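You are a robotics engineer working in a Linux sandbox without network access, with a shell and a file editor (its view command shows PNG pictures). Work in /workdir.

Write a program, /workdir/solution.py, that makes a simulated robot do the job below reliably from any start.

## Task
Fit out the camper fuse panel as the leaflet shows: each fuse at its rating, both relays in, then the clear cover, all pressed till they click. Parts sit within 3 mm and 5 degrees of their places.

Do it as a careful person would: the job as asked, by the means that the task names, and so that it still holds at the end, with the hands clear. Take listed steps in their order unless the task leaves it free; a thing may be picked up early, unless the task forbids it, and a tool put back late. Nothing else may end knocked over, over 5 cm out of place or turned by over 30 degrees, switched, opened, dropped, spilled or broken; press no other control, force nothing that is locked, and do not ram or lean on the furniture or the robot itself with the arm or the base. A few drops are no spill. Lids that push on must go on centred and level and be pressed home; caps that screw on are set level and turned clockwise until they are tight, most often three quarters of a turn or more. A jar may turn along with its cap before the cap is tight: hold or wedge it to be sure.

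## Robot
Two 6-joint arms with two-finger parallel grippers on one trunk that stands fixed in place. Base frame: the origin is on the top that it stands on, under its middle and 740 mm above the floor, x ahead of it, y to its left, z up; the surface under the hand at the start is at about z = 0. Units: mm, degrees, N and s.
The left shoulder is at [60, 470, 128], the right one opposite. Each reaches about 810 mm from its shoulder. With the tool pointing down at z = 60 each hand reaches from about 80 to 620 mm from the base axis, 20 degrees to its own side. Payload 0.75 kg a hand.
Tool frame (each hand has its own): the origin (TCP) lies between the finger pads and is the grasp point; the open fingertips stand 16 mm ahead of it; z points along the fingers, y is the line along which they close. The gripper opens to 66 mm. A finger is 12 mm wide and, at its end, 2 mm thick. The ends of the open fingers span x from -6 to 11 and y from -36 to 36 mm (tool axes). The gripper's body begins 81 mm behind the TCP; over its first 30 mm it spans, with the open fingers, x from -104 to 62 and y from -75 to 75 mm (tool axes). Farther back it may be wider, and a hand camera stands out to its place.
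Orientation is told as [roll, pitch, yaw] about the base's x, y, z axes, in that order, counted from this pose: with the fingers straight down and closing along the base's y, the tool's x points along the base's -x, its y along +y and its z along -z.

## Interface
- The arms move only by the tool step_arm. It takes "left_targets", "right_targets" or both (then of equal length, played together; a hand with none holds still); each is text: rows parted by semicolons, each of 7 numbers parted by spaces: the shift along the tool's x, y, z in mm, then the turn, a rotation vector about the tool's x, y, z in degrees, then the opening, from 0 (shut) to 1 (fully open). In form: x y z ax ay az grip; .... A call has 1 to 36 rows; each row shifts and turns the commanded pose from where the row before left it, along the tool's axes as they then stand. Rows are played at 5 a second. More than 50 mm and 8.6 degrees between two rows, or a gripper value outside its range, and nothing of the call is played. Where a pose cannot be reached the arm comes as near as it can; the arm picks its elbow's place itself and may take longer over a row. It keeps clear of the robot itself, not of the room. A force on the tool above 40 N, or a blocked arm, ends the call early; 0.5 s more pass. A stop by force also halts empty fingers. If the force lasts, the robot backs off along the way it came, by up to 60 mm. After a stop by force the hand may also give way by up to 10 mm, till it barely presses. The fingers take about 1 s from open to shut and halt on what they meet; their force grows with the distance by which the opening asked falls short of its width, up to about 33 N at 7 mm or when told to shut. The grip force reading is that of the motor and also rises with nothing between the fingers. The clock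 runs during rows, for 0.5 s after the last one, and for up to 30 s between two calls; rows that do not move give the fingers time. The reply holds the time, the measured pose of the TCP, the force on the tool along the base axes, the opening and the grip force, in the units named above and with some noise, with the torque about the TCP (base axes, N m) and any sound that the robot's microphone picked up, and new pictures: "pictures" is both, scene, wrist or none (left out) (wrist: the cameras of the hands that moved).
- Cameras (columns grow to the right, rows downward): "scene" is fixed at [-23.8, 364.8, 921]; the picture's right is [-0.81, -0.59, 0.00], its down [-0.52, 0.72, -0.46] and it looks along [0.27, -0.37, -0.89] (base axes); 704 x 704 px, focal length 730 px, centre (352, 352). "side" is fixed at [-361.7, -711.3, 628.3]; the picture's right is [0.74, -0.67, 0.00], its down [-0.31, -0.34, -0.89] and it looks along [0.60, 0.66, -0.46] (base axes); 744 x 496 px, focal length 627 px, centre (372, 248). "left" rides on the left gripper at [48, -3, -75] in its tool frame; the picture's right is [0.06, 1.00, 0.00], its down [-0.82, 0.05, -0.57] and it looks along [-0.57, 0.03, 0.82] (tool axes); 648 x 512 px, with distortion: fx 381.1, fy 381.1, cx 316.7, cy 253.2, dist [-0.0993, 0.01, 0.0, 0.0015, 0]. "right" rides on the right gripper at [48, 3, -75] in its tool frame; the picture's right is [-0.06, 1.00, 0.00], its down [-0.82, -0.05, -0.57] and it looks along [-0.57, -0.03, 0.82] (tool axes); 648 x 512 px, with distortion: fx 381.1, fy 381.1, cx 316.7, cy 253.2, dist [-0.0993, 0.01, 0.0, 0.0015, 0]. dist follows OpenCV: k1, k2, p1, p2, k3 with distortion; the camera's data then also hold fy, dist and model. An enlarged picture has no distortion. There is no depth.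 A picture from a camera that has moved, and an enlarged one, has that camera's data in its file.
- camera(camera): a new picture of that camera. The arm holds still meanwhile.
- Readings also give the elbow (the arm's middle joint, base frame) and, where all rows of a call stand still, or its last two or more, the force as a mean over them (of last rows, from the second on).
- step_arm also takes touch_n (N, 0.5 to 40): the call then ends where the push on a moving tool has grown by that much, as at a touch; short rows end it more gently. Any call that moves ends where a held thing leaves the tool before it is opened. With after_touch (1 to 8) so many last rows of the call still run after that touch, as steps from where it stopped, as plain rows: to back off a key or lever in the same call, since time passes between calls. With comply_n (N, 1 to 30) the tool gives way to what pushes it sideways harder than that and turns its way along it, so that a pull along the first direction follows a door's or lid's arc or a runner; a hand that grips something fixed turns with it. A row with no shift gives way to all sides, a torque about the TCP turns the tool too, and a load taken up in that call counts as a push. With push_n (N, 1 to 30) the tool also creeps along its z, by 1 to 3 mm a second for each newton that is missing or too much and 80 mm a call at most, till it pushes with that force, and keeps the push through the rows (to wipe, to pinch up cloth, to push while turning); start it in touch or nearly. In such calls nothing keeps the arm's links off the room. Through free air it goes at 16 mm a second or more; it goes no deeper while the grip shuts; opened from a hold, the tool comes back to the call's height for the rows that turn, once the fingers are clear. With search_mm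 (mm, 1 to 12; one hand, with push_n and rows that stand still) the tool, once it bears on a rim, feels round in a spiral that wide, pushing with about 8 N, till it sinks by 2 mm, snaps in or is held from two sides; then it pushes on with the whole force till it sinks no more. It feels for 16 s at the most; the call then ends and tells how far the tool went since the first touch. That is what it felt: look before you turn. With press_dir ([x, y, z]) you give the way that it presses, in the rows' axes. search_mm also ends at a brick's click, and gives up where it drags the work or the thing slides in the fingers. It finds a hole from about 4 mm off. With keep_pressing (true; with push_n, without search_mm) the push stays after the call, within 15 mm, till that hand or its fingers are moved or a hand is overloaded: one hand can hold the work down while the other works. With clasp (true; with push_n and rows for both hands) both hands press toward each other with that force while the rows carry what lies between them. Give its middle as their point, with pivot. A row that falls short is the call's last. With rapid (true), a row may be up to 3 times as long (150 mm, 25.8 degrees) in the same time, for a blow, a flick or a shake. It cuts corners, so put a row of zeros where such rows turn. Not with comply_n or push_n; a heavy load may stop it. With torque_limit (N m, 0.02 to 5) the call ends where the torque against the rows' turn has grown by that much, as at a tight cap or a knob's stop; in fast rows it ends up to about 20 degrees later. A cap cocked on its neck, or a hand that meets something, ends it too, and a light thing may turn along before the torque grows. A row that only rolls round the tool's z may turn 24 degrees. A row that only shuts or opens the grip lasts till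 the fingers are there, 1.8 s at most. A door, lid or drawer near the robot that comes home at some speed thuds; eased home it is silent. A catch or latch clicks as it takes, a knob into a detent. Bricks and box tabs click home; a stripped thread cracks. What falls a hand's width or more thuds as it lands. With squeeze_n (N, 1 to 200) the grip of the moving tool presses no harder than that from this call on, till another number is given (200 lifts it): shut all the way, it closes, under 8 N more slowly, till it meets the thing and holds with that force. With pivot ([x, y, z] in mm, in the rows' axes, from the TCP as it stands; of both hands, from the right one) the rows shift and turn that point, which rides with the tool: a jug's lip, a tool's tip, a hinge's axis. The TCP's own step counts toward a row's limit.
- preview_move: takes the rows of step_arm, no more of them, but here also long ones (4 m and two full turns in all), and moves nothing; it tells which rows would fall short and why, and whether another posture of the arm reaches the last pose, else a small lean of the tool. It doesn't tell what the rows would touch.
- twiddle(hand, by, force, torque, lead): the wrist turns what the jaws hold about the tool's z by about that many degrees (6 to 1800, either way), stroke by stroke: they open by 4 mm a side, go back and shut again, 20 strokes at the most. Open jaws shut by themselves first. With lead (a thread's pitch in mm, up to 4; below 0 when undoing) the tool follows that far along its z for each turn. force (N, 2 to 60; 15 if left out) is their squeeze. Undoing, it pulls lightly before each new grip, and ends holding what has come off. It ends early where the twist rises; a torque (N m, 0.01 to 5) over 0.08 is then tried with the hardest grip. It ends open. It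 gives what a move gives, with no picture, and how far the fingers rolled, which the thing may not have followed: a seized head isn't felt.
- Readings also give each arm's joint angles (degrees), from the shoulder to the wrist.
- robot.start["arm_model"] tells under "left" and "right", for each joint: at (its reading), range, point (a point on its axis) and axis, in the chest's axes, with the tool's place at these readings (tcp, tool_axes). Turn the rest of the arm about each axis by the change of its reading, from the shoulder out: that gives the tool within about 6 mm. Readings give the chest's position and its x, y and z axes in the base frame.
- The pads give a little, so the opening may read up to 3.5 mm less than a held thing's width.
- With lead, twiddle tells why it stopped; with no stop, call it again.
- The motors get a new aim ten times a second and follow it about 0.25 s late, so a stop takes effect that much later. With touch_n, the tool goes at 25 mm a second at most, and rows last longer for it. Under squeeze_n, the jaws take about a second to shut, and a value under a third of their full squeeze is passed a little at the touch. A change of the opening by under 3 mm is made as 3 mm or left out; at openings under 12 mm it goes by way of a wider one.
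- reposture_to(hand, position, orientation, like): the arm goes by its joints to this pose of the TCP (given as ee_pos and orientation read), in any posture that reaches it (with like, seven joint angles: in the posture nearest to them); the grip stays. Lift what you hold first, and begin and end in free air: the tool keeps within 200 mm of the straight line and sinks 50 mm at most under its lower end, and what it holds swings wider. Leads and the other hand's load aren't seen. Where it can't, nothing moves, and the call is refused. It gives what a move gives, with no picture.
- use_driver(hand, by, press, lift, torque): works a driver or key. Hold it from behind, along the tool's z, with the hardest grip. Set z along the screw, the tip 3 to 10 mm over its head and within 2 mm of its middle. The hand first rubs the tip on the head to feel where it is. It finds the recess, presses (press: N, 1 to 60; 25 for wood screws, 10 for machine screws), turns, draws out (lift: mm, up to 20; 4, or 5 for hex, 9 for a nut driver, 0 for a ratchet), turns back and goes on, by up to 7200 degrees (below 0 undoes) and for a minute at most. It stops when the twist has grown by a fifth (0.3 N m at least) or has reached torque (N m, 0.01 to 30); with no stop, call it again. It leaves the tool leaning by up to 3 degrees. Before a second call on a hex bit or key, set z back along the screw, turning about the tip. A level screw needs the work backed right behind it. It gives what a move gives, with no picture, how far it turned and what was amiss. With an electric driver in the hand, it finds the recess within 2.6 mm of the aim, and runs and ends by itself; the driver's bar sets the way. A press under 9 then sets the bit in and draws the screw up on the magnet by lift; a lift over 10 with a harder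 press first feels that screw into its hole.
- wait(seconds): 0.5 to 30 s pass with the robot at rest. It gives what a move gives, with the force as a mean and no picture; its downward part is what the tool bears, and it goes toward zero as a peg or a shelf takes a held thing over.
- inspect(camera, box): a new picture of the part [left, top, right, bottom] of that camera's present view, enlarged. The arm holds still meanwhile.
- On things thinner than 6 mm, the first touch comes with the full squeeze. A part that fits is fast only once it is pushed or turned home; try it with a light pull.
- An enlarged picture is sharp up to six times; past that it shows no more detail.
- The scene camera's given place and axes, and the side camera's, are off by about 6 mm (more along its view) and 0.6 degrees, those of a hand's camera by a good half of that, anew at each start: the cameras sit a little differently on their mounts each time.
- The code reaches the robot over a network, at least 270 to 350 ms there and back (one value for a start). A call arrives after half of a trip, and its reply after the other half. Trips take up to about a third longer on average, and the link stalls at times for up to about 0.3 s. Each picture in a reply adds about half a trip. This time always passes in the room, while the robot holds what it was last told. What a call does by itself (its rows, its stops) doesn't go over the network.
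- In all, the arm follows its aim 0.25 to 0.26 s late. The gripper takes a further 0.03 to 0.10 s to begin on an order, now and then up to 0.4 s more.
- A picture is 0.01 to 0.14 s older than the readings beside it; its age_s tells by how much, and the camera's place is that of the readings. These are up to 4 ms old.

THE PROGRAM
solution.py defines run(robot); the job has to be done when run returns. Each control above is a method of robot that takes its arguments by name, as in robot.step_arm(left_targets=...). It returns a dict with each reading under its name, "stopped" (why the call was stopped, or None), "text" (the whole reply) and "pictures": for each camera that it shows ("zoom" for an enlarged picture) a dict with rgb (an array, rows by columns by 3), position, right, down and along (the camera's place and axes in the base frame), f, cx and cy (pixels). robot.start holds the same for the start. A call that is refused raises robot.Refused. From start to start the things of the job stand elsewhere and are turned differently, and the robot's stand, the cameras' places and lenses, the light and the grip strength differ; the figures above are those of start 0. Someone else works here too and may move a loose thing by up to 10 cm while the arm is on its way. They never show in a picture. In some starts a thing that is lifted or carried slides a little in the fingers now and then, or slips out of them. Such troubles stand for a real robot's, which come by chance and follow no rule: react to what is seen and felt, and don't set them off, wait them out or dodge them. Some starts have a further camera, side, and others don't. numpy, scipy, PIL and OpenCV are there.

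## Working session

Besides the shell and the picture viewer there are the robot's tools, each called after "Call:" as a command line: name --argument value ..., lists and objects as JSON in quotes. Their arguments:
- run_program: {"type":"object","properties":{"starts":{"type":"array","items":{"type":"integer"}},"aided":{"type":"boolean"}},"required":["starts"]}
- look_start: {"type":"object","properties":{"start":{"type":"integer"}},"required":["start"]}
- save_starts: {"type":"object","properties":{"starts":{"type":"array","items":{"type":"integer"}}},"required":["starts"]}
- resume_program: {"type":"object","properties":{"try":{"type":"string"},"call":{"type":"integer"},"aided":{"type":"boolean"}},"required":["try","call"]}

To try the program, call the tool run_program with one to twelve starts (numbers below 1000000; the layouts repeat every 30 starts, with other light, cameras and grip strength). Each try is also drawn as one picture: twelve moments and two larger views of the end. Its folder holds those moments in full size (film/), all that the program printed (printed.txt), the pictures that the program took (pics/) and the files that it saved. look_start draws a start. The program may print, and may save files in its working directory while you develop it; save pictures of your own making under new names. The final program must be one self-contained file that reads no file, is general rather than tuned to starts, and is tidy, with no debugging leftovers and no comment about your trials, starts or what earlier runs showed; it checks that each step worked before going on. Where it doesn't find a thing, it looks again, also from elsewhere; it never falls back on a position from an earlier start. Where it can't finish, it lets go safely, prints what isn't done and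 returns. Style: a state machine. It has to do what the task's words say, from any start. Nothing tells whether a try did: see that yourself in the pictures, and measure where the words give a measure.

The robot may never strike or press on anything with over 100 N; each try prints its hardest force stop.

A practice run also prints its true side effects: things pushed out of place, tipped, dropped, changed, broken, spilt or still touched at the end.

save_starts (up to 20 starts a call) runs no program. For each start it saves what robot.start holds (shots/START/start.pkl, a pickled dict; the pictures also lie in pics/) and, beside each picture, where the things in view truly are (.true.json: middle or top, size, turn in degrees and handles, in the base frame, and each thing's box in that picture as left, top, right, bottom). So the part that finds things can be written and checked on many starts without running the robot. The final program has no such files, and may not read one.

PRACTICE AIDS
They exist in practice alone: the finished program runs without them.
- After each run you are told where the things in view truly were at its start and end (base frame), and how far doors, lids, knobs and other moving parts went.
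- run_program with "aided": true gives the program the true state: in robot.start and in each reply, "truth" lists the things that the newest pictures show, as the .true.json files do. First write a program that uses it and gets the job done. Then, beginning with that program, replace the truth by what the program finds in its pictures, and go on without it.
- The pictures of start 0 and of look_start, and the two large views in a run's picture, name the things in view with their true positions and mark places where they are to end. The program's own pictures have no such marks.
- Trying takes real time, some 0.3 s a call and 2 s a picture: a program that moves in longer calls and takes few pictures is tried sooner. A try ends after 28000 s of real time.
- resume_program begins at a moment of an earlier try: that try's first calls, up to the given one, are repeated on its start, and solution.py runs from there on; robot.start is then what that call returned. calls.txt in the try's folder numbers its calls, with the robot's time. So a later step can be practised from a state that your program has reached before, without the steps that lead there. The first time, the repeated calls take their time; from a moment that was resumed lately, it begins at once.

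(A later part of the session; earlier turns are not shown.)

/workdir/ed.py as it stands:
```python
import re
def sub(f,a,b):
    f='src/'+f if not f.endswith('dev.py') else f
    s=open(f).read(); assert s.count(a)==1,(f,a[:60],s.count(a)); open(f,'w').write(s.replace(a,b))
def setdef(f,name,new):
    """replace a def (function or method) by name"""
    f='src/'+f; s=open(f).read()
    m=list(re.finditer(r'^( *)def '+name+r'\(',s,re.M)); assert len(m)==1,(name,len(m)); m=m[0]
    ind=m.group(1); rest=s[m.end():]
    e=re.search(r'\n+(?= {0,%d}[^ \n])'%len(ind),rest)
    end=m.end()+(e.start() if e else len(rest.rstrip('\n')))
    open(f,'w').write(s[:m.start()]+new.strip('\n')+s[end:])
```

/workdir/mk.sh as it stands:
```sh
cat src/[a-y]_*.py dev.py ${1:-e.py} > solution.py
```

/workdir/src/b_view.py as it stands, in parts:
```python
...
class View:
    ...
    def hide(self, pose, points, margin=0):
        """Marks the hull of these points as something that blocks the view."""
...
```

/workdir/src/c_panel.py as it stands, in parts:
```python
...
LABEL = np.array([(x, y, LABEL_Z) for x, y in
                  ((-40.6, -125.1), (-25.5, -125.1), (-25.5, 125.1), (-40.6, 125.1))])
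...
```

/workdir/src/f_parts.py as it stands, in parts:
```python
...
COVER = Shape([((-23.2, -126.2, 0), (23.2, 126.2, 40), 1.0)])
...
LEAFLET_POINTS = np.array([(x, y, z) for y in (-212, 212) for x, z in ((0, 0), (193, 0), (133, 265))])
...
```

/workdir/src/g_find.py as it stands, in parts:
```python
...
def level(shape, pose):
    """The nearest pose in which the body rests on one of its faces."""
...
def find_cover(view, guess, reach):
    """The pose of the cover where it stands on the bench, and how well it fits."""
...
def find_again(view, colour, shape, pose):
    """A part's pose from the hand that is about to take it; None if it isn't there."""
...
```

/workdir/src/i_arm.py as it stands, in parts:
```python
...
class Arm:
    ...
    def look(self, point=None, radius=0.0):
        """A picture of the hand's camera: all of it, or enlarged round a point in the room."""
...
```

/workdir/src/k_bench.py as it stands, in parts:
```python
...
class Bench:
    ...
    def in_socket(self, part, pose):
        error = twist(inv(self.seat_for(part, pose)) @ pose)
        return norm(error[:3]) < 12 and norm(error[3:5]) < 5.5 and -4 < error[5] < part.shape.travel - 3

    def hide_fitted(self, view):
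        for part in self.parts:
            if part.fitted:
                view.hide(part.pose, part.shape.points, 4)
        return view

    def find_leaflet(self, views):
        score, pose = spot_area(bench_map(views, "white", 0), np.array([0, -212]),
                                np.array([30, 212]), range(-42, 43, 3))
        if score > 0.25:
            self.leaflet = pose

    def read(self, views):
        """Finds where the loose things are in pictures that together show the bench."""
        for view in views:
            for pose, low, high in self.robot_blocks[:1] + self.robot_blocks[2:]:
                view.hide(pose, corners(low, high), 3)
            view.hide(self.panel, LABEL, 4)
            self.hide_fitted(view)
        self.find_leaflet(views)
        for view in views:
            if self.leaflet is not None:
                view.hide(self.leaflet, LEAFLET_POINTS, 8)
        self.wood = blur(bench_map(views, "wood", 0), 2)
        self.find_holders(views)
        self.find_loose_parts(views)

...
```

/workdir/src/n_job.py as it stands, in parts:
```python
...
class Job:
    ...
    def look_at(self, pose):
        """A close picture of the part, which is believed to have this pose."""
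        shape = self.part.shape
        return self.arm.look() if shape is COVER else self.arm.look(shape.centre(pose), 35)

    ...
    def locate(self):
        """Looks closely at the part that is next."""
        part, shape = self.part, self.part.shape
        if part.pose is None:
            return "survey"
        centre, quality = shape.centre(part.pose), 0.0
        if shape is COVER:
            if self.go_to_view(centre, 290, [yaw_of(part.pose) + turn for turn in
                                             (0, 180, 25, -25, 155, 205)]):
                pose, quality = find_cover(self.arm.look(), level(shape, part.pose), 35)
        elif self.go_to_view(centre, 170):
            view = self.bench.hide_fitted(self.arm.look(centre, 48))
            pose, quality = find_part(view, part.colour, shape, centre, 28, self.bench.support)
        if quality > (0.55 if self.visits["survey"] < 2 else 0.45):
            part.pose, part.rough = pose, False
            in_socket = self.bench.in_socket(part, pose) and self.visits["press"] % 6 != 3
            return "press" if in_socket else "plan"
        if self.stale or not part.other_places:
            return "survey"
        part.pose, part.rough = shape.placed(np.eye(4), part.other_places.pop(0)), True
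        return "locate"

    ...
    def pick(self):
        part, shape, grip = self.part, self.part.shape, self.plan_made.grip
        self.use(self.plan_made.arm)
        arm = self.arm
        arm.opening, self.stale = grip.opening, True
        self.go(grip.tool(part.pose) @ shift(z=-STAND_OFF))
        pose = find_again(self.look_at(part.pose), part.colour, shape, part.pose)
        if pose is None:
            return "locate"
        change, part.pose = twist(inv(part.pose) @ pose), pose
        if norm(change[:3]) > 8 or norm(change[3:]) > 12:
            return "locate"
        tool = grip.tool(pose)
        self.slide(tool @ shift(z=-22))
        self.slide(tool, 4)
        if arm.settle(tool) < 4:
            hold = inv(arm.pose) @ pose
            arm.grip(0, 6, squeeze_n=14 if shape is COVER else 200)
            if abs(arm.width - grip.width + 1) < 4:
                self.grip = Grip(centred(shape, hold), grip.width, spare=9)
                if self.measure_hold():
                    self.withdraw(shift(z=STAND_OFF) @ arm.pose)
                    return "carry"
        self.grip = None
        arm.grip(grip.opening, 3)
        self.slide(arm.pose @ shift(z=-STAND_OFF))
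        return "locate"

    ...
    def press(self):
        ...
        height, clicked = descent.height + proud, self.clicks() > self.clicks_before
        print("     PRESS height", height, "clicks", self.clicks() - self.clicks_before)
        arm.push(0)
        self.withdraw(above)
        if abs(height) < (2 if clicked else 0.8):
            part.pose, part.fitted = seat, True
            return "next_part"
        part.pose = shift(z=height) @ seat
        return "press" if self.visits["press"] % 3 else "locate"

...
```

View /workdir/v/a.png

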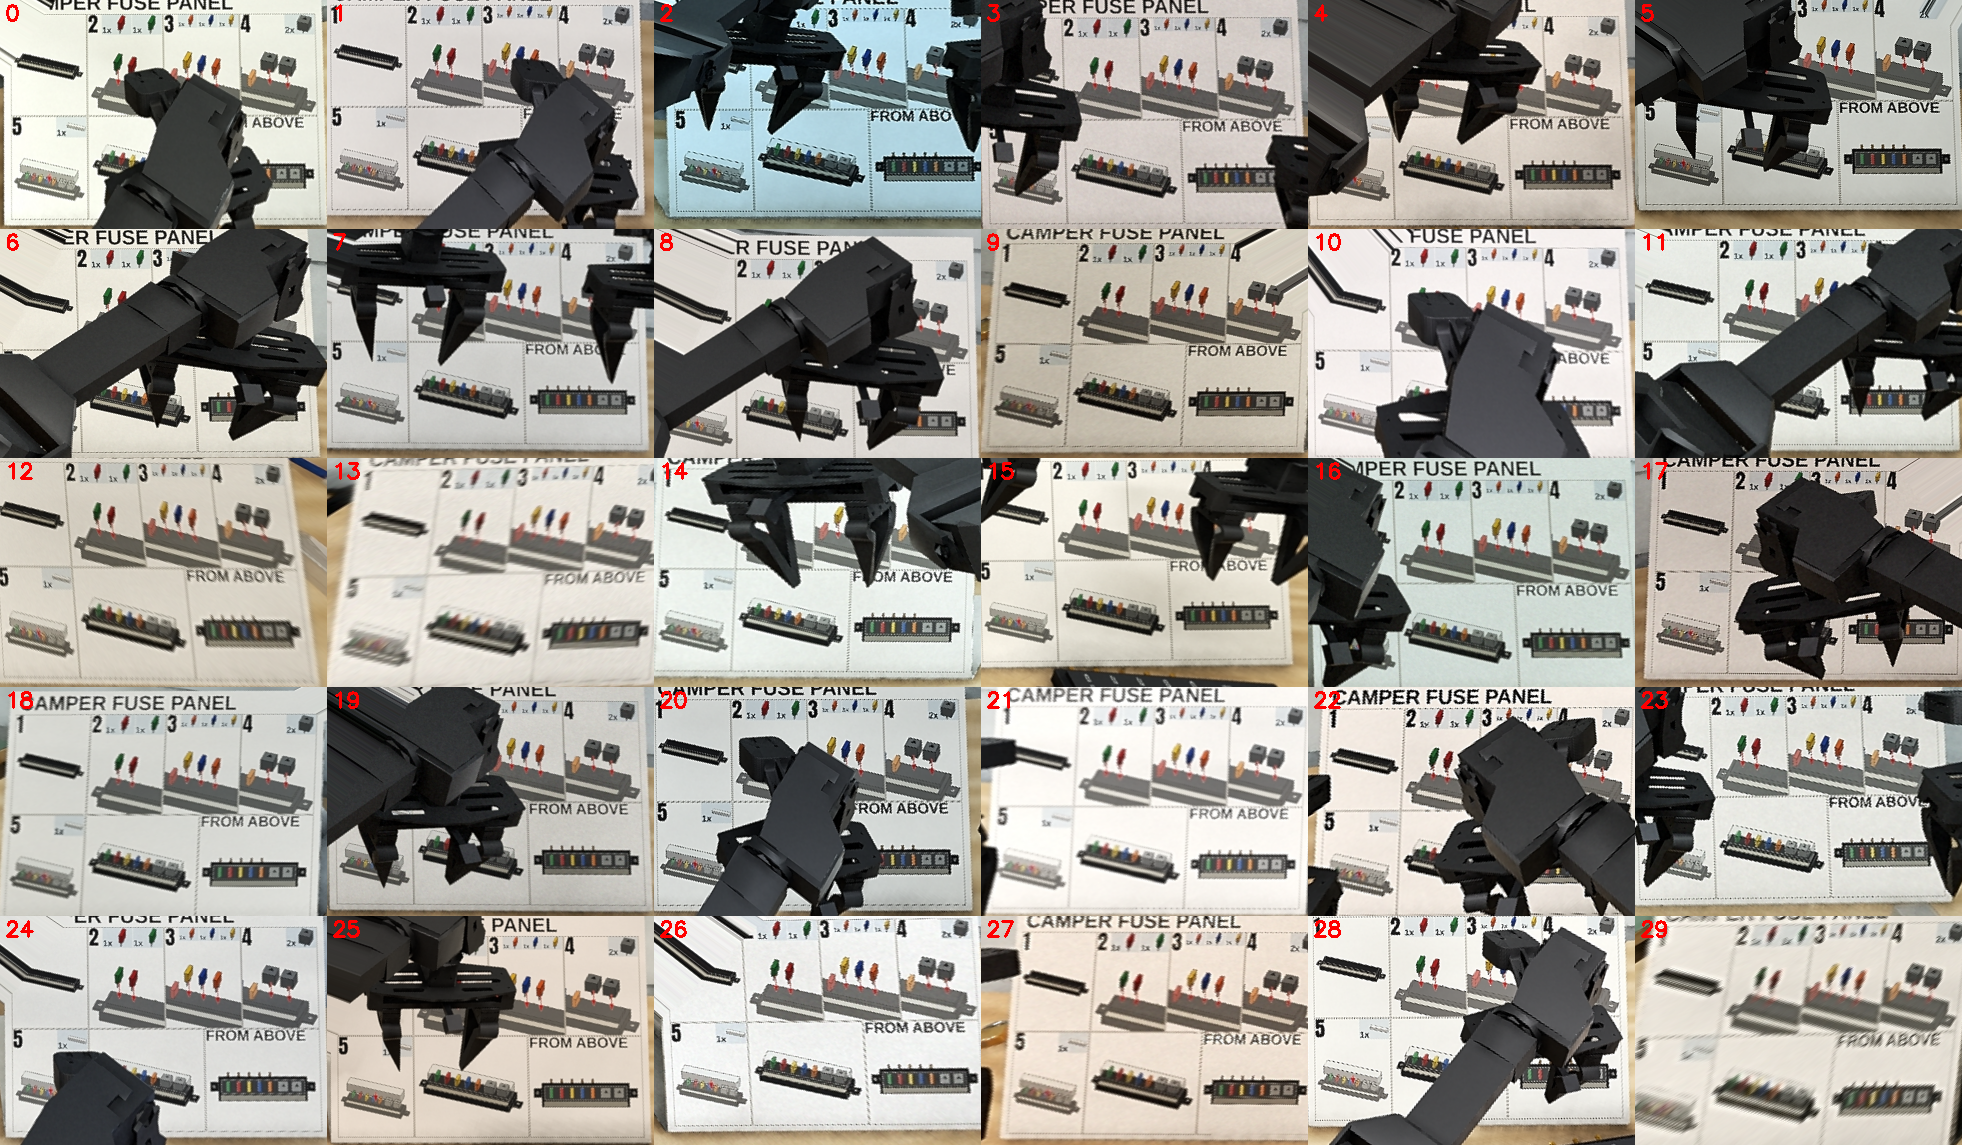

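```bash
cd /workdir; sed -n 28,52p src/k_bench.py; cat > p1.py <<'E'
from ed import *
sub('k_bench.py','''    def find_leaflet(self, views):''','''    def hide_pale(self, view):
        """Marks the things that could be taken for the cover."""
        view.hide(self.panel, LABEL, 4)
        if self.leaflet is not None:
            view.hide(self.leaflet, LEAFLET_POINTS, 8)
        return self.hide_fitted(view)

    def find_leaflet(self, views):''')
sub('k_bench.py','''        for view in views:
            if self.leaflet is not None:
                view.hide(self.leaflet, LEAFLET_POINTS, 8)
''','''        for view in views:
            self.hide_pale(view)
''')
sub('n_job.py','''                pose, quality = find_cover(self.arm.look(), level(shape, part.pose), 35)''','''                view = self.bench.hide_pale(self.arm.look())
                pose, quality = find_cover(view, level(shape, part.pose), 35)''')
sub('n_job.py','''        pose = find_again(self.look_at(part.pose), part.colour, shape, part.pose)
''','''        if shape is not COVER:
            pose = find_again(self.look_at(part.pose), part.colour, shape, part.pose)
        elif self.bench.in_socket(part, part.pose):
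            pose = part.pose
        else:
            pose = find_again(self.bench.hide_pale(arm.look()), part.colour, shape, part.pose)
''')
sub('n_job.py','''        return "press" if self.visits["press"] % 3 else "locate"''','''        return "press" if self.visits["press"] % 3 else "plan" if shape is COVER else "locate"''')
E
python p1.py; sh mk.sh; grep -n "def hide" -A12 src/b_view.py; grep -n "def project" -A12 src/b_view.py
```

```text
            if part.rough and shape is not COVER:
                half = 11 if shape is FUSE else 20
                found.append((flat(*part.pose[:2, 3], 0), (-half, -half, 0), (half, half, 44)))
            else:
                found.append((part.pose, shape.all_points.min(axis=0), shape.high))
        return Blocks(found)

    def support(self, point):
        """The height of the bench, a holder or the panel under a point."""
        tops = [(self.panel, low, high) for low, high in PANEL_BOXES[:2]]
        tops += [(pose, shape.low, shape.high) for shape, pose in self.holders]
        heights = [0.0]
        for pose, low, high in tops:
            local = apply(inv(pose), point)[:2]
            if (local > low[:2]).all() and (local < high[:2]).all():
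                heights.append(high[2])
        return max(heights)

    def is_bare(self, points):
        """Whether bare wood was seen under all these points."""
        rows, columns = np.rint((points[:, :2] - [MAP_X[0], MAP_Y[0]]) / CELL).astype(int).T
        inside = (rows >= 0) & (rows < len(MAP_X)) & (columns >= 0) & (columns < len(MAP_Y))
        return inside.all() and self.wood[rows, columns].min() > 0

    def seat_for(self, part, pose, panel=None):
52:    def hide(self, pose, points, margin=0):
53-        """Marks the hull of these points as something that blocks the view."""
54-        points = apply(inv(self.pose) @ pose, points)
55-        shares = np.linspace(0, 0.5, 9)[:, None, None, None]
56-        points = (points + shares * (points[:, None] - points)).reshape(-1, 3)
57-        points = points[(points[:, 2] > 5) & (norm(points[:, :2], axis=1) < 1.9 * points[:, 2])]
58-        if len(points) > 2:
59-            outline = cv2.convexHull(np.rint(self.project(points)).astype(np.int32))
60-            cv2.fillConvexPoly(self.hidden, outline, 1)
61-            cv2.polylines(self.hidden, [outline], True, 1, int(2 * margin) + 1)
62-
63-    def without(self, pose, points):
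64-        """A copy in which a thing is hidden, if its pose is known."""
20:    def project(self, points):
21-        """Pixels of points that are given in the camera's axes."""
22-        xy = points[..., :2] / np.maximum(points[..., 2:], 1.0)
23-        if self.dist.any():
24-            k1, k2, p1, p2, k3 = self.dist
25-            x, y = xy[..., 0], xy[..., 1]
26-            r2 = np.minimum(x * x + y * y, 2.0)
27-            gain = 1 + r2 * (k1 + r2 * (k2 + r2 * k3))
28-            xy = np.stack([x * gain + 2 * p1 * x * y + p2 * (r2 + 2 * x * x),
29-                           y * gain + 2 * p2 * x * y + p1 * (r2 + 2 * y * y)], -1)
30-        return xy * self.focal + self.centre
31-
32-    def pixels(self, pose, points):
```

Call:
run_program --starts '[0,1,3,4]' --aided true

```text
start 0: the program ran to its end; ended at 1032 s after 495 calls; force stops 0; side effects: none; picture: runs/032_start0/film.png
truly, at the start (base frame, mm): blue blade fuse middle [124.0, 139.0, 24.0], turned -84.0 degrees; yellow blade fuse middle [128.0, 100.0, 24.0], turned -84.0 degrees; orange blade fuse middle [137.0, 20.0, 24.0], turned -84.0 degrees; green blade fuse middle [141.0, -20.0, 24.0], turned -84.0 degrees; red blade fuse middle [145.0, -59.0, 24.0], turned -84.0 degrees; cube relay middle [232.0, 21.0, 14.0], turned -109.0 degrees; cube relay middle [277.0, -153.0, 14.0], turned 125.0 degrees; clear fuse cover middle [339.0, -370.0, 20.0], turned -139.0 degrees; relay holder middle [225.0, -125.0, 10.0], turned -90.0 degrees; leaflet middle [569.0, 12.0, 133.0], turned -104.0 degrees; purple blade fuse middle [132.0, 60.0, 24.0], turned -84.0 degrees; fuse holder middle [134.0, 40.0, 10.0], turned -84.0 degrees
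truly, at the end (base frame, mm): blue blade fuse middle [350.0, -40.0, 35.0], turned -90.0 degrees; yellow blade fuse middle [350.0, -9.0, 35.0], turned -90.0 degrees; orange blade fuse middle [350.0, -71.0, 34.0], turned 90.0 degrees; green blade fuse middle [350.0, 53.0, 35.0], turned 90.0 degrees; red blade fuse middle [350.0, 22.0, 34.0], turned 90.0 degrees; cube relay middle [350.0, -150.0, 38.0], turned -90.0 degrees; cube relay middle [350.0, -110.0, 37.0], turned -90.0 degrees; clear fuse cover middle [350.0, -50.0, 42.0], turned 90.0 degrees; safety goggles middle [620.0, -550.0, 37.0], turned -76.0 degrees; padlock middle [640.0, 470.0, 8.0], turned -50.0 degrees; relay holder middle [225.0, -125.0, 10.0], turned -90.0 degrees
rd: snap']
       F27 [-0.35  0.96 -6.39] [ 3.1  3.4 24.1] lead [ 0.01  2.77  1.33  0.25  0.07 -0.16] rot [ 0.65 -0.31  0.28]
       F22 [-0.16  0.86 -6.79] [ 2.7  5.3 22.8] lead [-0.13  2.6   1.17 -0.26  0.51 -0.06] rot [ 0.65 -0.31  0.28]
     PRESS height 0.32966031226092696 clicks 1
       f0 [ 0.04  0.79 -6.58] [-7.5 -8.   3.4] lead [-0.03  0.78  0.17  0.28 -0.46 -0.14] rot [ 0.45 -0.21  0.27]
[447] t=928 next_part second relay right
[447] t=928 locate cover right
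     find_cover v449 q=0.94 [   0.     -0.    130.64  331.26 -371.76    0.  ] moved [ 0.   -0.   -1.36  3.24 -1.24  0.  ]
[449] t=931 plan cover right
     plan right 0 > 0 open 60 cost 0.0 final cpu 0.1
[449] t=931 pick cover right
     find_cover v451 q=0.99 [   0.      0.    130.58  331.23 -372.58    0.  ] moved [ 0.   -0.   -0.06 -0.6   0.55  0.  ]
     find_again v451 q=0.99 fill=0.18 [ 0.   -0.   -0.06 -0.6   0.55  0.  ]
     find_held v458 q=0.93 w=46.8 [ 0.29  0.26 -0.18  0.43 -0.94 -1.46]
[459] t=953 carry cover right
     find_held v460 q=0.79 w=46.8 [-0.35 -0.05 -0.    0.01  2.75 -0.11]
     find_held v463 q=0.94 w=46.8 [-0.06 -0.08 -0.12  0.19 -2.97  0.33]
[463] t=969 insert cover right
     panel here v464 None
     touch 7 [0.36 0.47 0.59] F [1.7 3.2 3. ] rot [ 0.22 -0.36 -0.  ]
   !! 472 step ['the right tool went : [0.3, 0.6, -6.3]', 'stopped in row 3 (right hand): it sank and bears again, or is held from two sides; ']
     find_held v473 q=0.68 w=46.8 [-0.91  1.09 -0.13 -0.36 -1.05  4.07]
     SEEK [-0.17  0.45 -0.27  0.96  0.51  0.4 ] tip [0.96 0.5  0.4 ]
       f2 [  1.22   1.33 -11.35] [-4.1 -6.7 -3.1] lead [ 0.   -0.24 -0.06  0.16 -0.11 -0.15] rot [ 0.64 -0.54 -0.14]
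[476] t=998 press cover right
     touch 10 [ 0.44 -0.43  0.44] F [3.6 4.2 9.7] rot [ 0.57 -0.41 -0.05]
       F14 [-0.38 -0.9   0.03] [ 4.1  5.8 11.9] lead [ 0.09  1.09  0.81  0.04  0.37 -0.06] rot [ 0.67 -0.4   0.06]
       F20 [-0.4  -1.   -0.27] [ 1.6  1.7 16.3] lead [-0.    2.02  1.11 -0.1  -0.19 -0.02] rot [ 0.68 -0.39  0.16]
   !! 491 step ['heard: snap']
       F23 [ 0.15 -0.67 -1.07] [ 2.8  5.6 21.4] lead [-0.14  2.73  1.29  0.02  0.09 -0.18] rot [ 0.78 -0.6   0.16]
       F22 [ 0.15 -0.67 -1.07] [ 3.3  3.9 24.9] lead [-0.09  2.93  1.25  0.02 -0.   -0.16] rot [ 0.78 -0.6   0.16]
     PRESS height -0.07339879968659346 clicks 1
       f0 [ 0.3  -0.84 -0.78] [-3.3 -2.4  5.6] lead [-0.04  0.75 -0.17  0.04 -0.1  -0.04] rot [ 0.88 -0.49  0.17]
[494] t=1024 next_part cover right
[494] t=1024 finish  right

start 1: the program ran to its end; ended at 1068 s after 528 calls; force stops 0; side effects: none; picture: runs/032_start1/film.png
truly, at the start (base frame, mm): blue blade fuse middle [290.0, 159.0, 24.0], turned -97.0 degrees; yellow blade fuse middle [285.0, 119.0, 24.0], turned -97.0 degrees; orange blade fuse middle [275.0, 40.0, 24.0], turned -97.0 degrees; green blade fuse middle [269.0, 0.0, 24.0], turned -97.0 degrees; red blade fuse middle [264.0, -40.0, 24.0], turned -97.0 degrees; cube relay middle [158.0, -43.0, 14.0], turned -34.0 degrees; cube relay middle [168.0, -107.0, 14.0], turned 30.0 degrees; clear fuse cover middle [407.0, -389.0, 20.0], turned -126.0 degrees; purple blade fuse middle [280.0, 79.0, 24.0], turned -97.0 degrees; fuse holder middle [277.0, 60.0, 10.0], turned -97.0 degrees; relay holder middle [275.0, -175.0, 10.0], turned -90.0 degrees; leaflet middle [567.0, 83.0, 133.0], turned -87.0 degrees
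truly, at the end (base frame, mm): blue blade fuse middle [400.0, -90.0, 35.0], turned -90.0 degrees; yellow blade fuse middle [400.0, -59.0, 34.0], turned -90.0 degrees; orange blade fuse middle [400.0, -121.0, 35.0], turned -90.0 degrees; green blade fuse middle [400.0, 3.0, 34.0], turned -90.0 degrees; red blade fuse middle [400.0, -28.0, 35.0], turned -90.0 degrees; cube relay middle [400.0, -200.0, 37.0], turned -90.0 degrees; cube relay middle [400.0, -160.0, 37.0], turned -90.0 degrees; clear fuse cover middle [400.0, -100.0, 42.0], turned 90.0 degrees; relay holder middle [275.0, -175.0, 10.0], turned -90.0 degrees; safety goggles middle [670.0, -600.0, 37.0], turned -76.0 degrees
 step ['heard: snap']
       F25 [ 1.83 -1.57 -3.38] [ 2.  -3.3 22.5] lead [ 0.34  2.8   0.88  0.81 -0.21 -0.1 ] rot [ 0.92 -2.1  -0.18]
       F22 [ 0.95 -2.21 -4.09] [-2.2 -5.  20.2] lead [0.4  2.7  0.81 0.42 0.07 0.03] rot [ 0.8  -1.81 -0.27]
     PRESS height 0.06600416080454963 clicks 1
       f0 [ 0.76 -2.24 -4.  ] [-5.4 -5.3  3.1] lead [ 0.16  1.02 -0.13  0.12  0.08 -0.  ] rot [ 0.7  -1.81 -0.27]
[484] t=971 next_part second relay right
[484] t=971 locate cover right
     find_cover v486 q=0.79 [  -0.     -0.    144.24  408.34 -387.09    0.  ] moved [-0.   -0.    0.24  6.54 -1.93  0.  ]
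[486] t=975 plan cover right
     plan right 0 > 0 open 60 cost 0.0 final cpu 0.1
[486] t=975 pick cover right
     find_cover v488 q=0.93 [   0.      0.    144.16  407.49 -388.97    0.  ] moved [ 0.    0.   -0.09 -0.41  2.02  0.  ]
     find_again v488 q=0.99 fill=0.10 [ 0.    0.   -0.09 -0.41  2.02  0.  ]
     find_held v495 q=0.88 w=46.8 [ 0.24 -0.03  0.27 -0.05 -1.03 -2.25]
[496] t=997 carry cover right
     find_held v497 q=0.82 w=46.8 [-0.12 -0.7   0.02  0.37  0.18  0.02]
     find_held v500 q=0.94 w=46.8 [ 0.25  1.03 -0.05 -0.51 -0.56  0.1 ]
[500] t=1012 insert cover right
     panel here v501 None
     touch 6 [-0.7   0.07 -0.66] F [2.  2.  2.6] rot [ 0.23 -0.11  0.14]
   !! 508 step ['the right tool went : [0.4, 0.4, -7.2]', 'stopped in row 3 (right hand): it sank and bears again, or is held from two sides; ']
     find_held v509 q=0.66 w=46.8 [-1.35  0.79 -0.76 -0.07 -1.14  4.45]
     SEEK [-0.31  0.52 -0.31  0.35 -0.21 -0.29] tip [ 0.35 -0.21 -0.29]
       f2 [  0.23   0.85 -12.52] [3.4 2.7 2. ] lead [ 0.01 -0.3  -0.18 -0.18 -0.04  0.26] rot [ 0.94 -0.27  0.55]
[512] t=1038 press cover right
     touch 7 [0.53 0.14 0.36] F [3.9 4.1 7.3] rot [ 0.65 -0.66 -0.01]
       F14 [0.33 0.14 0.26] [ 3.1  4.7 13.1] lead [ 0.11  1.56  0.36 -0.1   0.1   0.08] rot [ 0.65 -0.66 -0.01]
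       F20 [0.23 0.02 0.05] [ 2.4  3.4 16.8] lead [ 0.12  2.28  0.69 -0.1  -0.02  0.05] rot [ 0.55 -0.67 -0.01]
   !! 524 step ['heard: snap']
       F23 [ 0.33 -0.28 -0.95] [ 1.1  1.9 21.7] lead [ 0.17  2.93  0.82 -0.17  0.15  0.14] rot [ 0.55 -0.67 -0.01]
       F22 [ 0.33 -0.31 -0.96] [-3.2 -3.9 20.7] lead [ 0.21  2.97  0.89  0.02 -0.2   0.05] rot [ 0.45 -0.67 -0.01]
     PRESS height 0.040941440832028775 clicks 1
       f0 [ 0.33 -0.21 -0.86] [-4.8 -6.1  3.1] lead [ 0.18  0.95 -0.15 -0.06 -0.03  0.09] rot [ 0.45 -0.67 -0.01]
[527] t=1060 next_part cover right
[527] t=1060 finish  right

start 3: the program ran to its end; ended at 1174 s after 540 calls; force stops 0; side effects: none; picture: runs/032_start3/film.png
truly, at the start (base frame, mm): blue blade fuse middle [251.0, 219.0, 24.0], turned -93.0 degrees; yellow blade fuse middle [249.0, 179.0, 24.0], turned -93.0 degrees; orange blade fuse middle [245.0, 99.0, 24.0], turned -93.0 degrees; green blade fuse middle [243.0, 59.0, 24.0], turned -93.0 degrees; red blade fuse middle [241.0, 19.0, 24.0], turned -93.0 degrees; cube relay middle [170.0, -56.0, 14.0], turned -44.0 degrees; cube relay middle [284.0, -213.0, 14.0], turned 86.0 degrees; clear fuse cover middle [428.0, -399.0, 20.0], turned 5.0 degrees; purple blade fuse middle [247.0, 139.0, 24.0], turned -93.0 degrees; relay holder middle [225.0, -175.0, 10.0], turned -90.0 degrees; fuse holder middle [246.0, 119.0, 10.0], turned -93.0 degrees; leaflet middle [572.0, -43.0, 133.0], turned -77.0 degrees
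truly, at the end (base frame, mm): blue blade fuse middle [350.0, -90.0, 35.0], turned 90.0 degrees; yellow blade fuse middle [350.0, -59.0, 35.0], turned 90.0 degrees; orange blade fuse middle [350.0, -121.0, 34.0], turned 90.0 degrees; green blade fuse middle [350.0, 3.0, 34.0], turned -90.0 degrees; red blade fuse middle [350.0, -28.0, 34.0], turned -90.0 degrees; cube relay middle [350.0, -160.0, 37.0], turned -90.0 degrees; cube relay middle [350.0, -200.0, 37.0], turned -90.0 degrees; clear fuse cover middle [350.0, -100.0, 42.0], turned -90.0 degrees; safety goggles middle [620.0, -600.0, 37.0], turned -76.0 degrees; relay holder middle [225.0, -175.0, 10.0], turned -90.0 degrees; purple blade fuse middle [248.0, 139.0, 24.0], turned -93.0 degrees; padlock middle [640.0, 420.0, 8.0], turned -50.0 degrees; fuse holder middle [247.0, 119.0, 10.0], turned -93.0 degrees
46] [ 2.1  0.  21.9] lead [0.37 1.88 0.54 0.24 0.04 0.02] rot [ 0.15 -0.66  0.16]
   !! 492 step ['heard: snap']
       F27 [-0.04 -1.31 -6.06] [-1.1 -6.8 29. ] lead [ 0.67  2.08  0.58  0.6  -0.84  0.19] rot [ 0.26 -0.75  0.15]
       F22 [-0.04 -1.41 -6.06] [ 1.  -5.  23.9] lead [ 0.58  1.53  0.27  0.29 -0.27  0.06] rot [ 0.26 -0.75  0.15]
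     PRESS height -0.4554267757945425 clicks 1
       f0 [-0.07 -1.44 -5.66] [-5.8 -5.9 -1. ] lead [ 0.26 -0.25 -0.79  0.06 -0.2   0.29] rot [ 0.17 -0.76  0.45]
[495] t=1077 next_part second relay right
[495] t=1077 locate cover right
     find_cover v497 q=0.91 [   0.     -0.     95.28  424.37 -397.79    0.  ] moved [ 0.   -0.   -0.72  1.35 15.58  0.  ]
[497] t=1080 plan cover right
     plan right 0 > 0 open 60 cost 0.0 final cpu 0.1
[497] t=1080 pick cover right
     find_cover v499 q=0.99 [   0.      0.     95.18  422.9  -398.58    0.  ] moved [ 0.    0.   -0.1  -0.66  1.53  0.  ]
     find_again v499 q=0.99 fill=0.14 [ 0.    0.   -0.1  -0.66  1.53  0.  ]
     find_held v503 q=0.94 w=46.8 [ 0.17 -0.14  0.45  0.38 -1.3   0.51]
[504] t=1099 carry cover right
     find_held v505 q=0.71 w=46.8 [-0.56  0.02  0.   -0.02 -8.04 -0.46]
     find_held v508 q=0.91 w=46.8 [ 0.47 -0.   -0.12  0.09  6.9   0.43]
[508] t=1112 insert cover right
     panel here v509 None
     touch 6 [ 0.17 -0.07  1.1 ] F [ 0.7 -0.5  2.5] rot [ 0.14 -0.41 -0.05]
   !! 516 step ['the right tool went : [-0.5, 1.3, -6.0]', 'stopped in row 3 (right hand): it sank and bears again, or is held from two sides; ']
     find_held v517 q=0.63 w=46.8 [-0.96  0.03 -0.57  0.19 -0.29  3.96]
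     SEEK [-0.38 -0.85 -0.36  0.47  1.81  0.55] tip [0.47 1.81 0.55]
       f2 [  0.34   1.94 -11.11] [-4.  -3.5 -2.8] lead [-0.03 -0.2  -0.27 -0.1   0.21  0.1 ] rot [ 0.57 -0.88  0.12]
[520] t=1138 press cover right
     touch 12 [ 0.33 -0.13  0.01] F [2.2 1.3 7. ] rot [ 1.25 -0.97  0.  ]
       F14 [-0.1  -0.63 -0.48] [ 2.8  3.5 12.5] lead [ 0.11  1.38  0.87 -0.18  0.32  0.07] rot [ 1.24 -0.87  0.  ]
   !! 536 step ['heard: snap']
       F20 [-0.08 -0.63 -1.29] [ 4.5  3.5 17.2] lead [ 0.07  2.14  1.03 -0.05  0.26  0.07] rot [ 1.25 -0.97  0.1 ]
       F22 [-0.05 -0.63 -1.39] [ 3.3  5.2 23.8] lead [-0.07  2.73  1.11 -0.03  0.17 -0.04] rot [ 1.26 -1.07  0.1 ]
     PRESS height -0.3927287023730557 clicks 1
       f0 [-0.08 -0.83 -0.99] [-5.2 -6.2 -1.2] lead [ 0.02  0.81 -0.16 -0.18 -0.    0.09] rot [ 1.25 -0.97  0.1 ]
[539] t=1166 next_part cover right
[539] t=1166 finish  right

start 4: the program ran to its end; ended at 1179 s after 612 calls; force stops 0; side effects: none; picture: runs/032_start4/film.png
truly, at the start (base frame, mm): blue blade fuse middle [263.0, 134.0, 24.0], turned -118.0 degrees; yellow blade fuse middle [245.0, 98.0, 24.0], turned -118.0 degrees; orange blade fuse middle [207.0, 28.0, 24.0], turned -118.0 degrees; green blade fuse middle [188.0, -7.0, 24.0], turned -118.0 degrees; red blade fuse middle [169.0, -43.0, 24.0], turned -118.0 degrees; cube relay middle [174.0, -163.0, 14.0], turned 50.0 degrees; cube relay middle [162.0, -281.0, 14.0], turned 99.0 degrees; clear fuse cover middle [358.0, -346.0, 20.0], turned 12.0 degrees; purple blade fuse middle [226.0, 63.0, 24.0], turned -118.0 degrees; leaflet middle [499.0, -60.0, 133.0], turned -92.0 degrees; fuse holder middle [216.0, 45.0, 10.0], turned -118.0 degrees; relay holder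 middle [225.0, -175.0, 10.0], turned -90.0 degrees
truly, at the end (base frame, mm): blue blade fuse middle [350.0, -90.0, 34.0], turned 90.0 degrees; yellow blade fuse middle [350.0, -59.0, 35.0], turned -90.0 degrees; orange blade fuse middle [350.0, -121.0, 34.0], turned -90.0 degrees; green blade fuse middle [350.0, 3.0, 35.0], turned 90.0 degrees; red blade fuse middle [350.0, -28.0, 34.0], turned 90.0 degrees; cube relay middle [295.0, -278.0, 14.0], turned 122.0 degrees; cube relay middle [162.0, -281.0, 14.0], turned 99.0 degrees; clear fuse cover middle [358.0, -346.0, 20.0], turned 12.0 degrees; safety goggles middle [620.0, -600.0, 37.0], turned -76.0 degrees; relay holder middle [225.0, -175.0, 10.0], turned -90.0 degrees; padlock middle [640.0, 420.0, 8.0], turned -50.0 degrees
-0.31]
     find_held v547 q=0.73 w=26.7 [ 0.23 -0.14 -0.07  0.04  0.15 -0.06]
[547] t=1069 set_down first relay right
     touch 8 [-0.54 -0.58 -0.75] F [0.7 1.  3.5] rot [ 1.22 -1.46 -0.01]
       f7 [-1.04 -0.87 -1.25] [0.6 1.  6.3] lead [ 0.22  1.56  0.01 -0.33  0.54  0.42] rot [ 1.22 -1.46 -0.  ]
       f2 [-1.27 -0.7  -1.24] [-1.6 -1.7  2.3] lead [ 0.2   1.29 -0.13 -0.36  0.26  0.4 ] rot [ 1.17 -1.37 -0.  ]
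[559] t=1088 locate first relay right
     find_part v561 q=0.78 [ 297.87 -281.47   14.  ] up [ 0. -1.  0.] moved [-2.13 -1.47  0.  ]
[561] t=1090 plan first relay right
     plan right 0 > 0 open 42 cost 8.3 ('station', array([ 293.75, -269.17,   14.  ]), array([ 0., -1.,  0.])) cpu 3.8
[561] t=1090 pick first relay right
     find_again v563 q=0.59 fill=0.65 [ 0.    0.09 -0.    0.08  1.33 -0.29]
     find_held v570 q=0.68 w=26.7 [ 2.09 -0.48 -0.81  0.19  1.35  0.52]
[571] t=1110 carry first relay right
     find_held v572 q=0.73 w=26.7 [-0.38  0.49  0.83 -0.22 -0.16 -0.03]
     find_held v574 q=0.73 w=26.7 [-1.64  0.11 -0.17 -0.05 -0.65  0.31]
[574] t=1112 set_down first relay right
     touch 7 [0.49 0.25 0.46] F [1.5 1.8 4.4] rot [ 1.35 -1.42  0.21]
       f7 [-1.69 -1.17 -1.32] [-1.1 -1.5  3.8] lead [ 0.26  1.57 -0.19 -0.35  0.32  0.33] rot [ 1.07 -1.12  0.42]
       f2 [-1.89 -1.43 -1.4 ] [1.6 0.7 8.8] lead [ 0.19  1.42 -0.2  -0.27  0.18  0.09] rot [ 0.93 -1.08  0.42]
[585] t=1130 locate first relay right
     find_part v587 q=0.80 [ 296.92 -282.42   14.  ] up [ 0. -1.  0.] moved [-3.08 -2.42  0.  ]
[587] t=1132 plan first relay right
     plan right 0 > 0 open 42 cost 8.3 ('station', array([ 293.75, -269.17,   14.  ]), array([ 0., -1.,  0.])) cpu 3.6
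[587] t=1132 pick first relay right
     find_again v589 q=0.39 fill=0.66 [ 0.    0.11 -0.   -0.01  1.45 -0.35]
     find_held v596 q=0.72 w=26.7 [-0.11  0.02 -0.22  0.03 -0.05  0.17]
[597] t=1152 carry first relay right
     find_held v598 q=0.77 w=26.7 [ 0.06  0.08  0.18 -0.08  0.34 -0.29]
     find_held v600 q=0.72 w=26.7 [ 0.07  0.1   0.03 -0.04  0.01  0.  ]
[600] t=1154 set_down first relay right
     touch 7 [-0.33  0.31  0.11] F [-0.4  0.8  4.9] rot [ 1.09 -1.49 -0.07]
       f7 [-2.33 -1.47 -1.39] [0.2 0.4 4.2] lead [ 0.04  1.83 -0.23 -0.34  0.21  0.16] rot [ 0.94 -1.24 -0.36]
       f2 [-3.06 -2.05 -1.57] [-0.8 -1.3  4.2] lead [-0.    1.7  -0.37 -0.19 -0.09  0.24] rot [ 0.75 -1.12 -0.36]
[611] t=1172 finish first relay right
Not done: first relay
Not done: second relay
Not done: cover
```

```bash
cd /workdir; python sm.py 032_start0 032_start1 032_start3 032_start4; grep -n "plan \|find_part" runs/032_start4/printed.txt | tail -34 | cut -c1-170 | head -16
```

```text
== 032_start0
30 A fuse t=0: STA0 SUR3 CAL22 LOC40 q.49 SUR42 LOC61 q.69 r-10>-10/0.4 PIC63 INS75 slip(10d,3mm) seek(1.2,-0.8,z6.3) PRE89 snap h1.3/F22
50 A fuse t=254: LOC111 q.89 r-10>-10/0.1 PIC113 INS128 t/o seek(1.0,-0.7,z5.3) PRE142 snap h1.2/F22
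20 A fuse t=362: LOC160 q.82 r10>10/0.1 PIC162 INS176 seek(-0.9,-1.9,z7.7) PRE187 snap h0.9/F22
60 A fuse t=447: LOC205 q.77 r20>20/0.5 PIC207 INS220 seek(-0.6,-2.5,z7.2) PRE232 snap h1.1/F22
40 A fuse t=524: LOC251 q.84 r0>0/0.0 PIC253 INS267 seek(1.6,-1.6,z4.2) PRE280 snap h-0.4/F22
first relay t=602: LOC295 q.78 r0>0/6.1S PIC297 SET313 LOC325 q.78 r45>-45/2.5 PIC327 INS341 seek(1.3,-0.9,z7.2) PRE353 snap h0.0/F22
second relay t=754: LOC370 q.78 l0>0/4.2S PIC372 SET387 LOC398 q.88 r55>-35/3.1 PIC400 slip(2d,3mm) INS416 seek(1.5,-1.7,z7.1) PRE430 snap h0.3/F22
cover t=928: LOC447 q.94 r0>0/0.0 PIC449 q.99 slip(0d,3mm) slip(0d,3mm) INS463 slip(1d,4mm) seek(1.0,0.5,z0.4) PRE476 snap h-0.1/F22
 t=1024: FIN494
== 032_start1
30 A fuse t=0: STA0 SUR3 CAL22 LOC37 q.79 l-10>-10/0.1 PIC39 INS53 seek(-0.1,0.7,z4.2) PRE65 snap h0.7/F22
50 A fuse t=174: LOC81 q.89 l20>20/0.5 PIC83 INS97 seek(-0.7,0.6,z7.0) PRE112 snap h1.6/F22
20 A fuse t=261: LOC134 q.92 l-20>-20/0.9 PIC136 INS149 seek(1.1,0.1,z4.5) PRE165 snap h1.0/F22
60 A fuse t=364: LOC187 q.52 SUR189 LOC208 q.67 r-28>-28/1.4 PIC210 slip(5d,5mm) INS224 slip(11d,3mm) seek(1.2,0.3,z8.3) PRE236 snap h0.7/F22
40 A fuse t=503: LOC256 q.82 r0>0/0.0 PIC258 slip(1d,4mm) INS271 snap seek(-0.1,-0.0,z0.8) PRE283 h0.8/F22
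first relay t=576: LOC295 q.82 r55>-35/2.7 PIC297 slip(10d,4mm) slip(9d,4mm) INS311 t/o seek(-0.4,0.2,z4.5) PRE327 snap h-0.0/F22
second relay t=690: LOC351 q.82 r0>0/4.2S PIC353 SET367 LOC380 q.82 r-35>55/2.7 PIC382 slip(17d,3mm) PUT394 SET397 LOC409 q.81 r45>-45/4.3S PIC411 SET426 LOC437 q.75 r0>0/0.0 PIC439 INS451 seek(-0.3,0.6,z4.2) PRE464 snap h0.1/F22
cover t=971: LOC484 q.79 r0>0/0.0 PIC486 q.93 INS500 slip(1d,4mm) seek(0.3,-0.2,z-0.3) PRE512 snap h0.0/F22
 t=1060: FIN527
== 032_start3
30 A fuse t=0: STA0 SUR3 CAL22 LOC39 q.79 l0>0/0.0 PIC41 INS55 seek(-0.3,0.4,z6.9) PRE66 snap h-0.0/F22
50 A fuse t=185: LOC83 q.88 l-10>-10/0.1 PIC85 INS98 slip(5d,1mm) seek(-0.2,0.4,z7.2) PRE111 snap h0.1/F22
20 A fuse t=256: LOC126 q.92 l20>20/0.5 PIC128 INS142 seek(-0.2,-0.9,z5.9) PRE154 snap h1.2/F22
60 A fuse t=347: LOC176 q.74 l-20>-20/0.8 PIC178 INS190 seek(-0.4,0.8,z4.4) PRE202 snap h1.1/F22
40 A fuse t=428: LOC219 q.92 r-10>-10/0.7 PIC221 slip(0d,3mm) INS237 seek(-0.9,-0.2,z4.0) PRE250 snap h-0.5/F22
first relay t=540: LOC268 q.78 l0>0/4.0S PIC270 SET286 LOC296 q.73 r45>-45/3.2 PIC299 slip(10d,5mm) slip(4d,2mm) slip(4d,2mm) INS313 t/o slip(7d,5mm) seek(-0.8,-0.8,z10.5) t/o seek(-6.8,-4.3,z10.8) t/o seek(-5.3,-4.8,z10.8) t/o slip(6d,1mm) seek(-0.2,0.4,z10.7) PUT355 SET358 LOC371 q.80 r45>-45/2.5 PIC374 INS389 t/o seek(-0.1,-1.1,z7.0) PRE403 snap h0.1/F22
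second relay t=921: LOC420 q.73 r0>0/6.1S PIC422 SET437 LOC448 q.79 r45>-45/2.5 PIC450 INS462 t/o seek(-0.3,-1.2,z5.6) PRE477 snap h-0.5/F22
cover t=1077: LOC495 q.91 r0>0/0.0 PIC497 q.99 slip(1d,8mm) slip(0d,7mm) INS508 slip(1d,4mm) seek(0.5,1.8,z0.6) PRE520 snap h-0.4/F22
 t=1166: FIN539
== 032_start4
30 A fuse t=0: STA0 SUR3 CAL22 LOC38 q.63 l0>0/0.0 PIC40 INS51 seek(1.2,-0.6,z4.7) PRE64 snap h0.3/F22
50 A fuse t=188: LOC82 q.84 l10>10/0.1 PIC84 INS95 seek(1.5,0.7,z4.9) PRE111 snap h0.5/F22
20 A fuse t=279: LOC127 q.92 l20>20/0.5 PIC129 INS142 t/o slip(9d,2mm) seek(-1.0,2.3,z12.7) t/o slip(8d,1mm) seek(1.2,2.7,z1.4) PRE163 snap h1.5/F22
60 A fuse t=402: LOC184 q.64 l-20>-20/0.8 PIC186 slip(7d,2mm) slip(6d,2mm) INS200 t/o seek(1.7,-2.5,z4.8) PRE216 snap h1.6/F22
40 A fuse t=505: LOC233 q.90 r0>0/0.4 PIC235 INS249 slip(4d,0mm) seek(0.9,0.6,z2.7) PRE261 snap h-0.6/F22
first relay t=598: LOC278 q.86 r-20>-20/9.2S PIC280 SET295 LOC307 q.67 r0>0/8.3S PIC309 LOC319 q.78 r0>0/8.3S PIC321 SET334 LOC344 q.78 r0>0/8.3S PIC346 SET356 LOC367 q.74 r0>0/8.3S PIC369 SET380 LOC391 q.75 r0>0/8.3S PIC393 SET406 LOC417 q.77 r0>0/8.3S PIC419 SET429 LOC440 q.78 r0>0/8.3S PIC442 SET453 LOC464 q.73 r0>0/8.3S PIC466 SET476 LOC487 q.75 r0>0/8.3S PIC489 SET501 LOC512 q.70 r0>0/8.3S PIC514 SET524 LOC534 q.73 r0>0/8.3S PIC536 SET547 LOC559 q.78 r0>0/8.3S PIC561 SET574 LOC585 q.80 r0>0/8.3S PIC587 SET600 FIN611 <<Not done: first relay>> <<Not done: second relay>> <<Not done: cover>>
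184:     plan right 0 > 0 open 42 cost 8.3 ('station', array([ 293.75, -269.17,   14.  ]), array([ 0., -1.,  0.])) cpu 3.6
196:     find_part v346 q=0.78 [ 297.92 -281.9    14.  ] up [ 0. -1.  0.] moved [-2.08 -1.9   0.  ]
197:[346] t=737 plan first relay right
198:     plan right 0 > 0 open 42 cost 8.3 ('station', array([ 293.75, -269.17,   14.  ]), array([ 0., -1.,  0.])) cpu 3.8
210:     find_part v369 q=0.74 [ 298.54 -280.31   14.  ] up [ 0. -1.  0.] moved [-1.46 -0.31  0.  ]
211:[369] t=775 plan first relay right
212:     plan right 0 > 0 open 42 cost 8.3 ('station', array([ 293.75, -269.17,   14.  ]), array([ 0., -1.,  0.])) cpu 3.8
224:     find_part v393 q=0.75 [ 297.37 -282.58   14.  ] up [ 0. -1.  0.] moved [-2.63 -2.58  0.  ]
225:[393] t=814 plan first relay right
226:     plan right 0 > 0 open 42 cost 8.3 ('station', array([ 293.75, -269.17,   14.  ]), array([ 0., -1.,  0.])) cpu 3.7
238:     find_part v419 q=0.77 [ 297.69 -281.98   14.  ] up [ 0. -1.  0.] moved [-2.31 -1.98  0.  ]
239:[419] t=856 plan first relay right
240:     plan right 0 > 0 open 42 cost 8.3 ('station', array([ 293.75, -269.17,   14.  ]), array([ 0., -1.,  0.])) cpu 3.9
252:     find_part v442 q=0.78 [ 297.59 -281.6    14.  ] up [ 0. -1.  0.] moved [-2.41 -1.6   0.  ]
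253:[442] t=895 plan first relay right
254:     plan right 0 > 0 open 42 cost 8.3 ('station', array([ 293.75, -269.17,   14.  ]), array([ 0., -1.,  0.])) cpu 4.0
```

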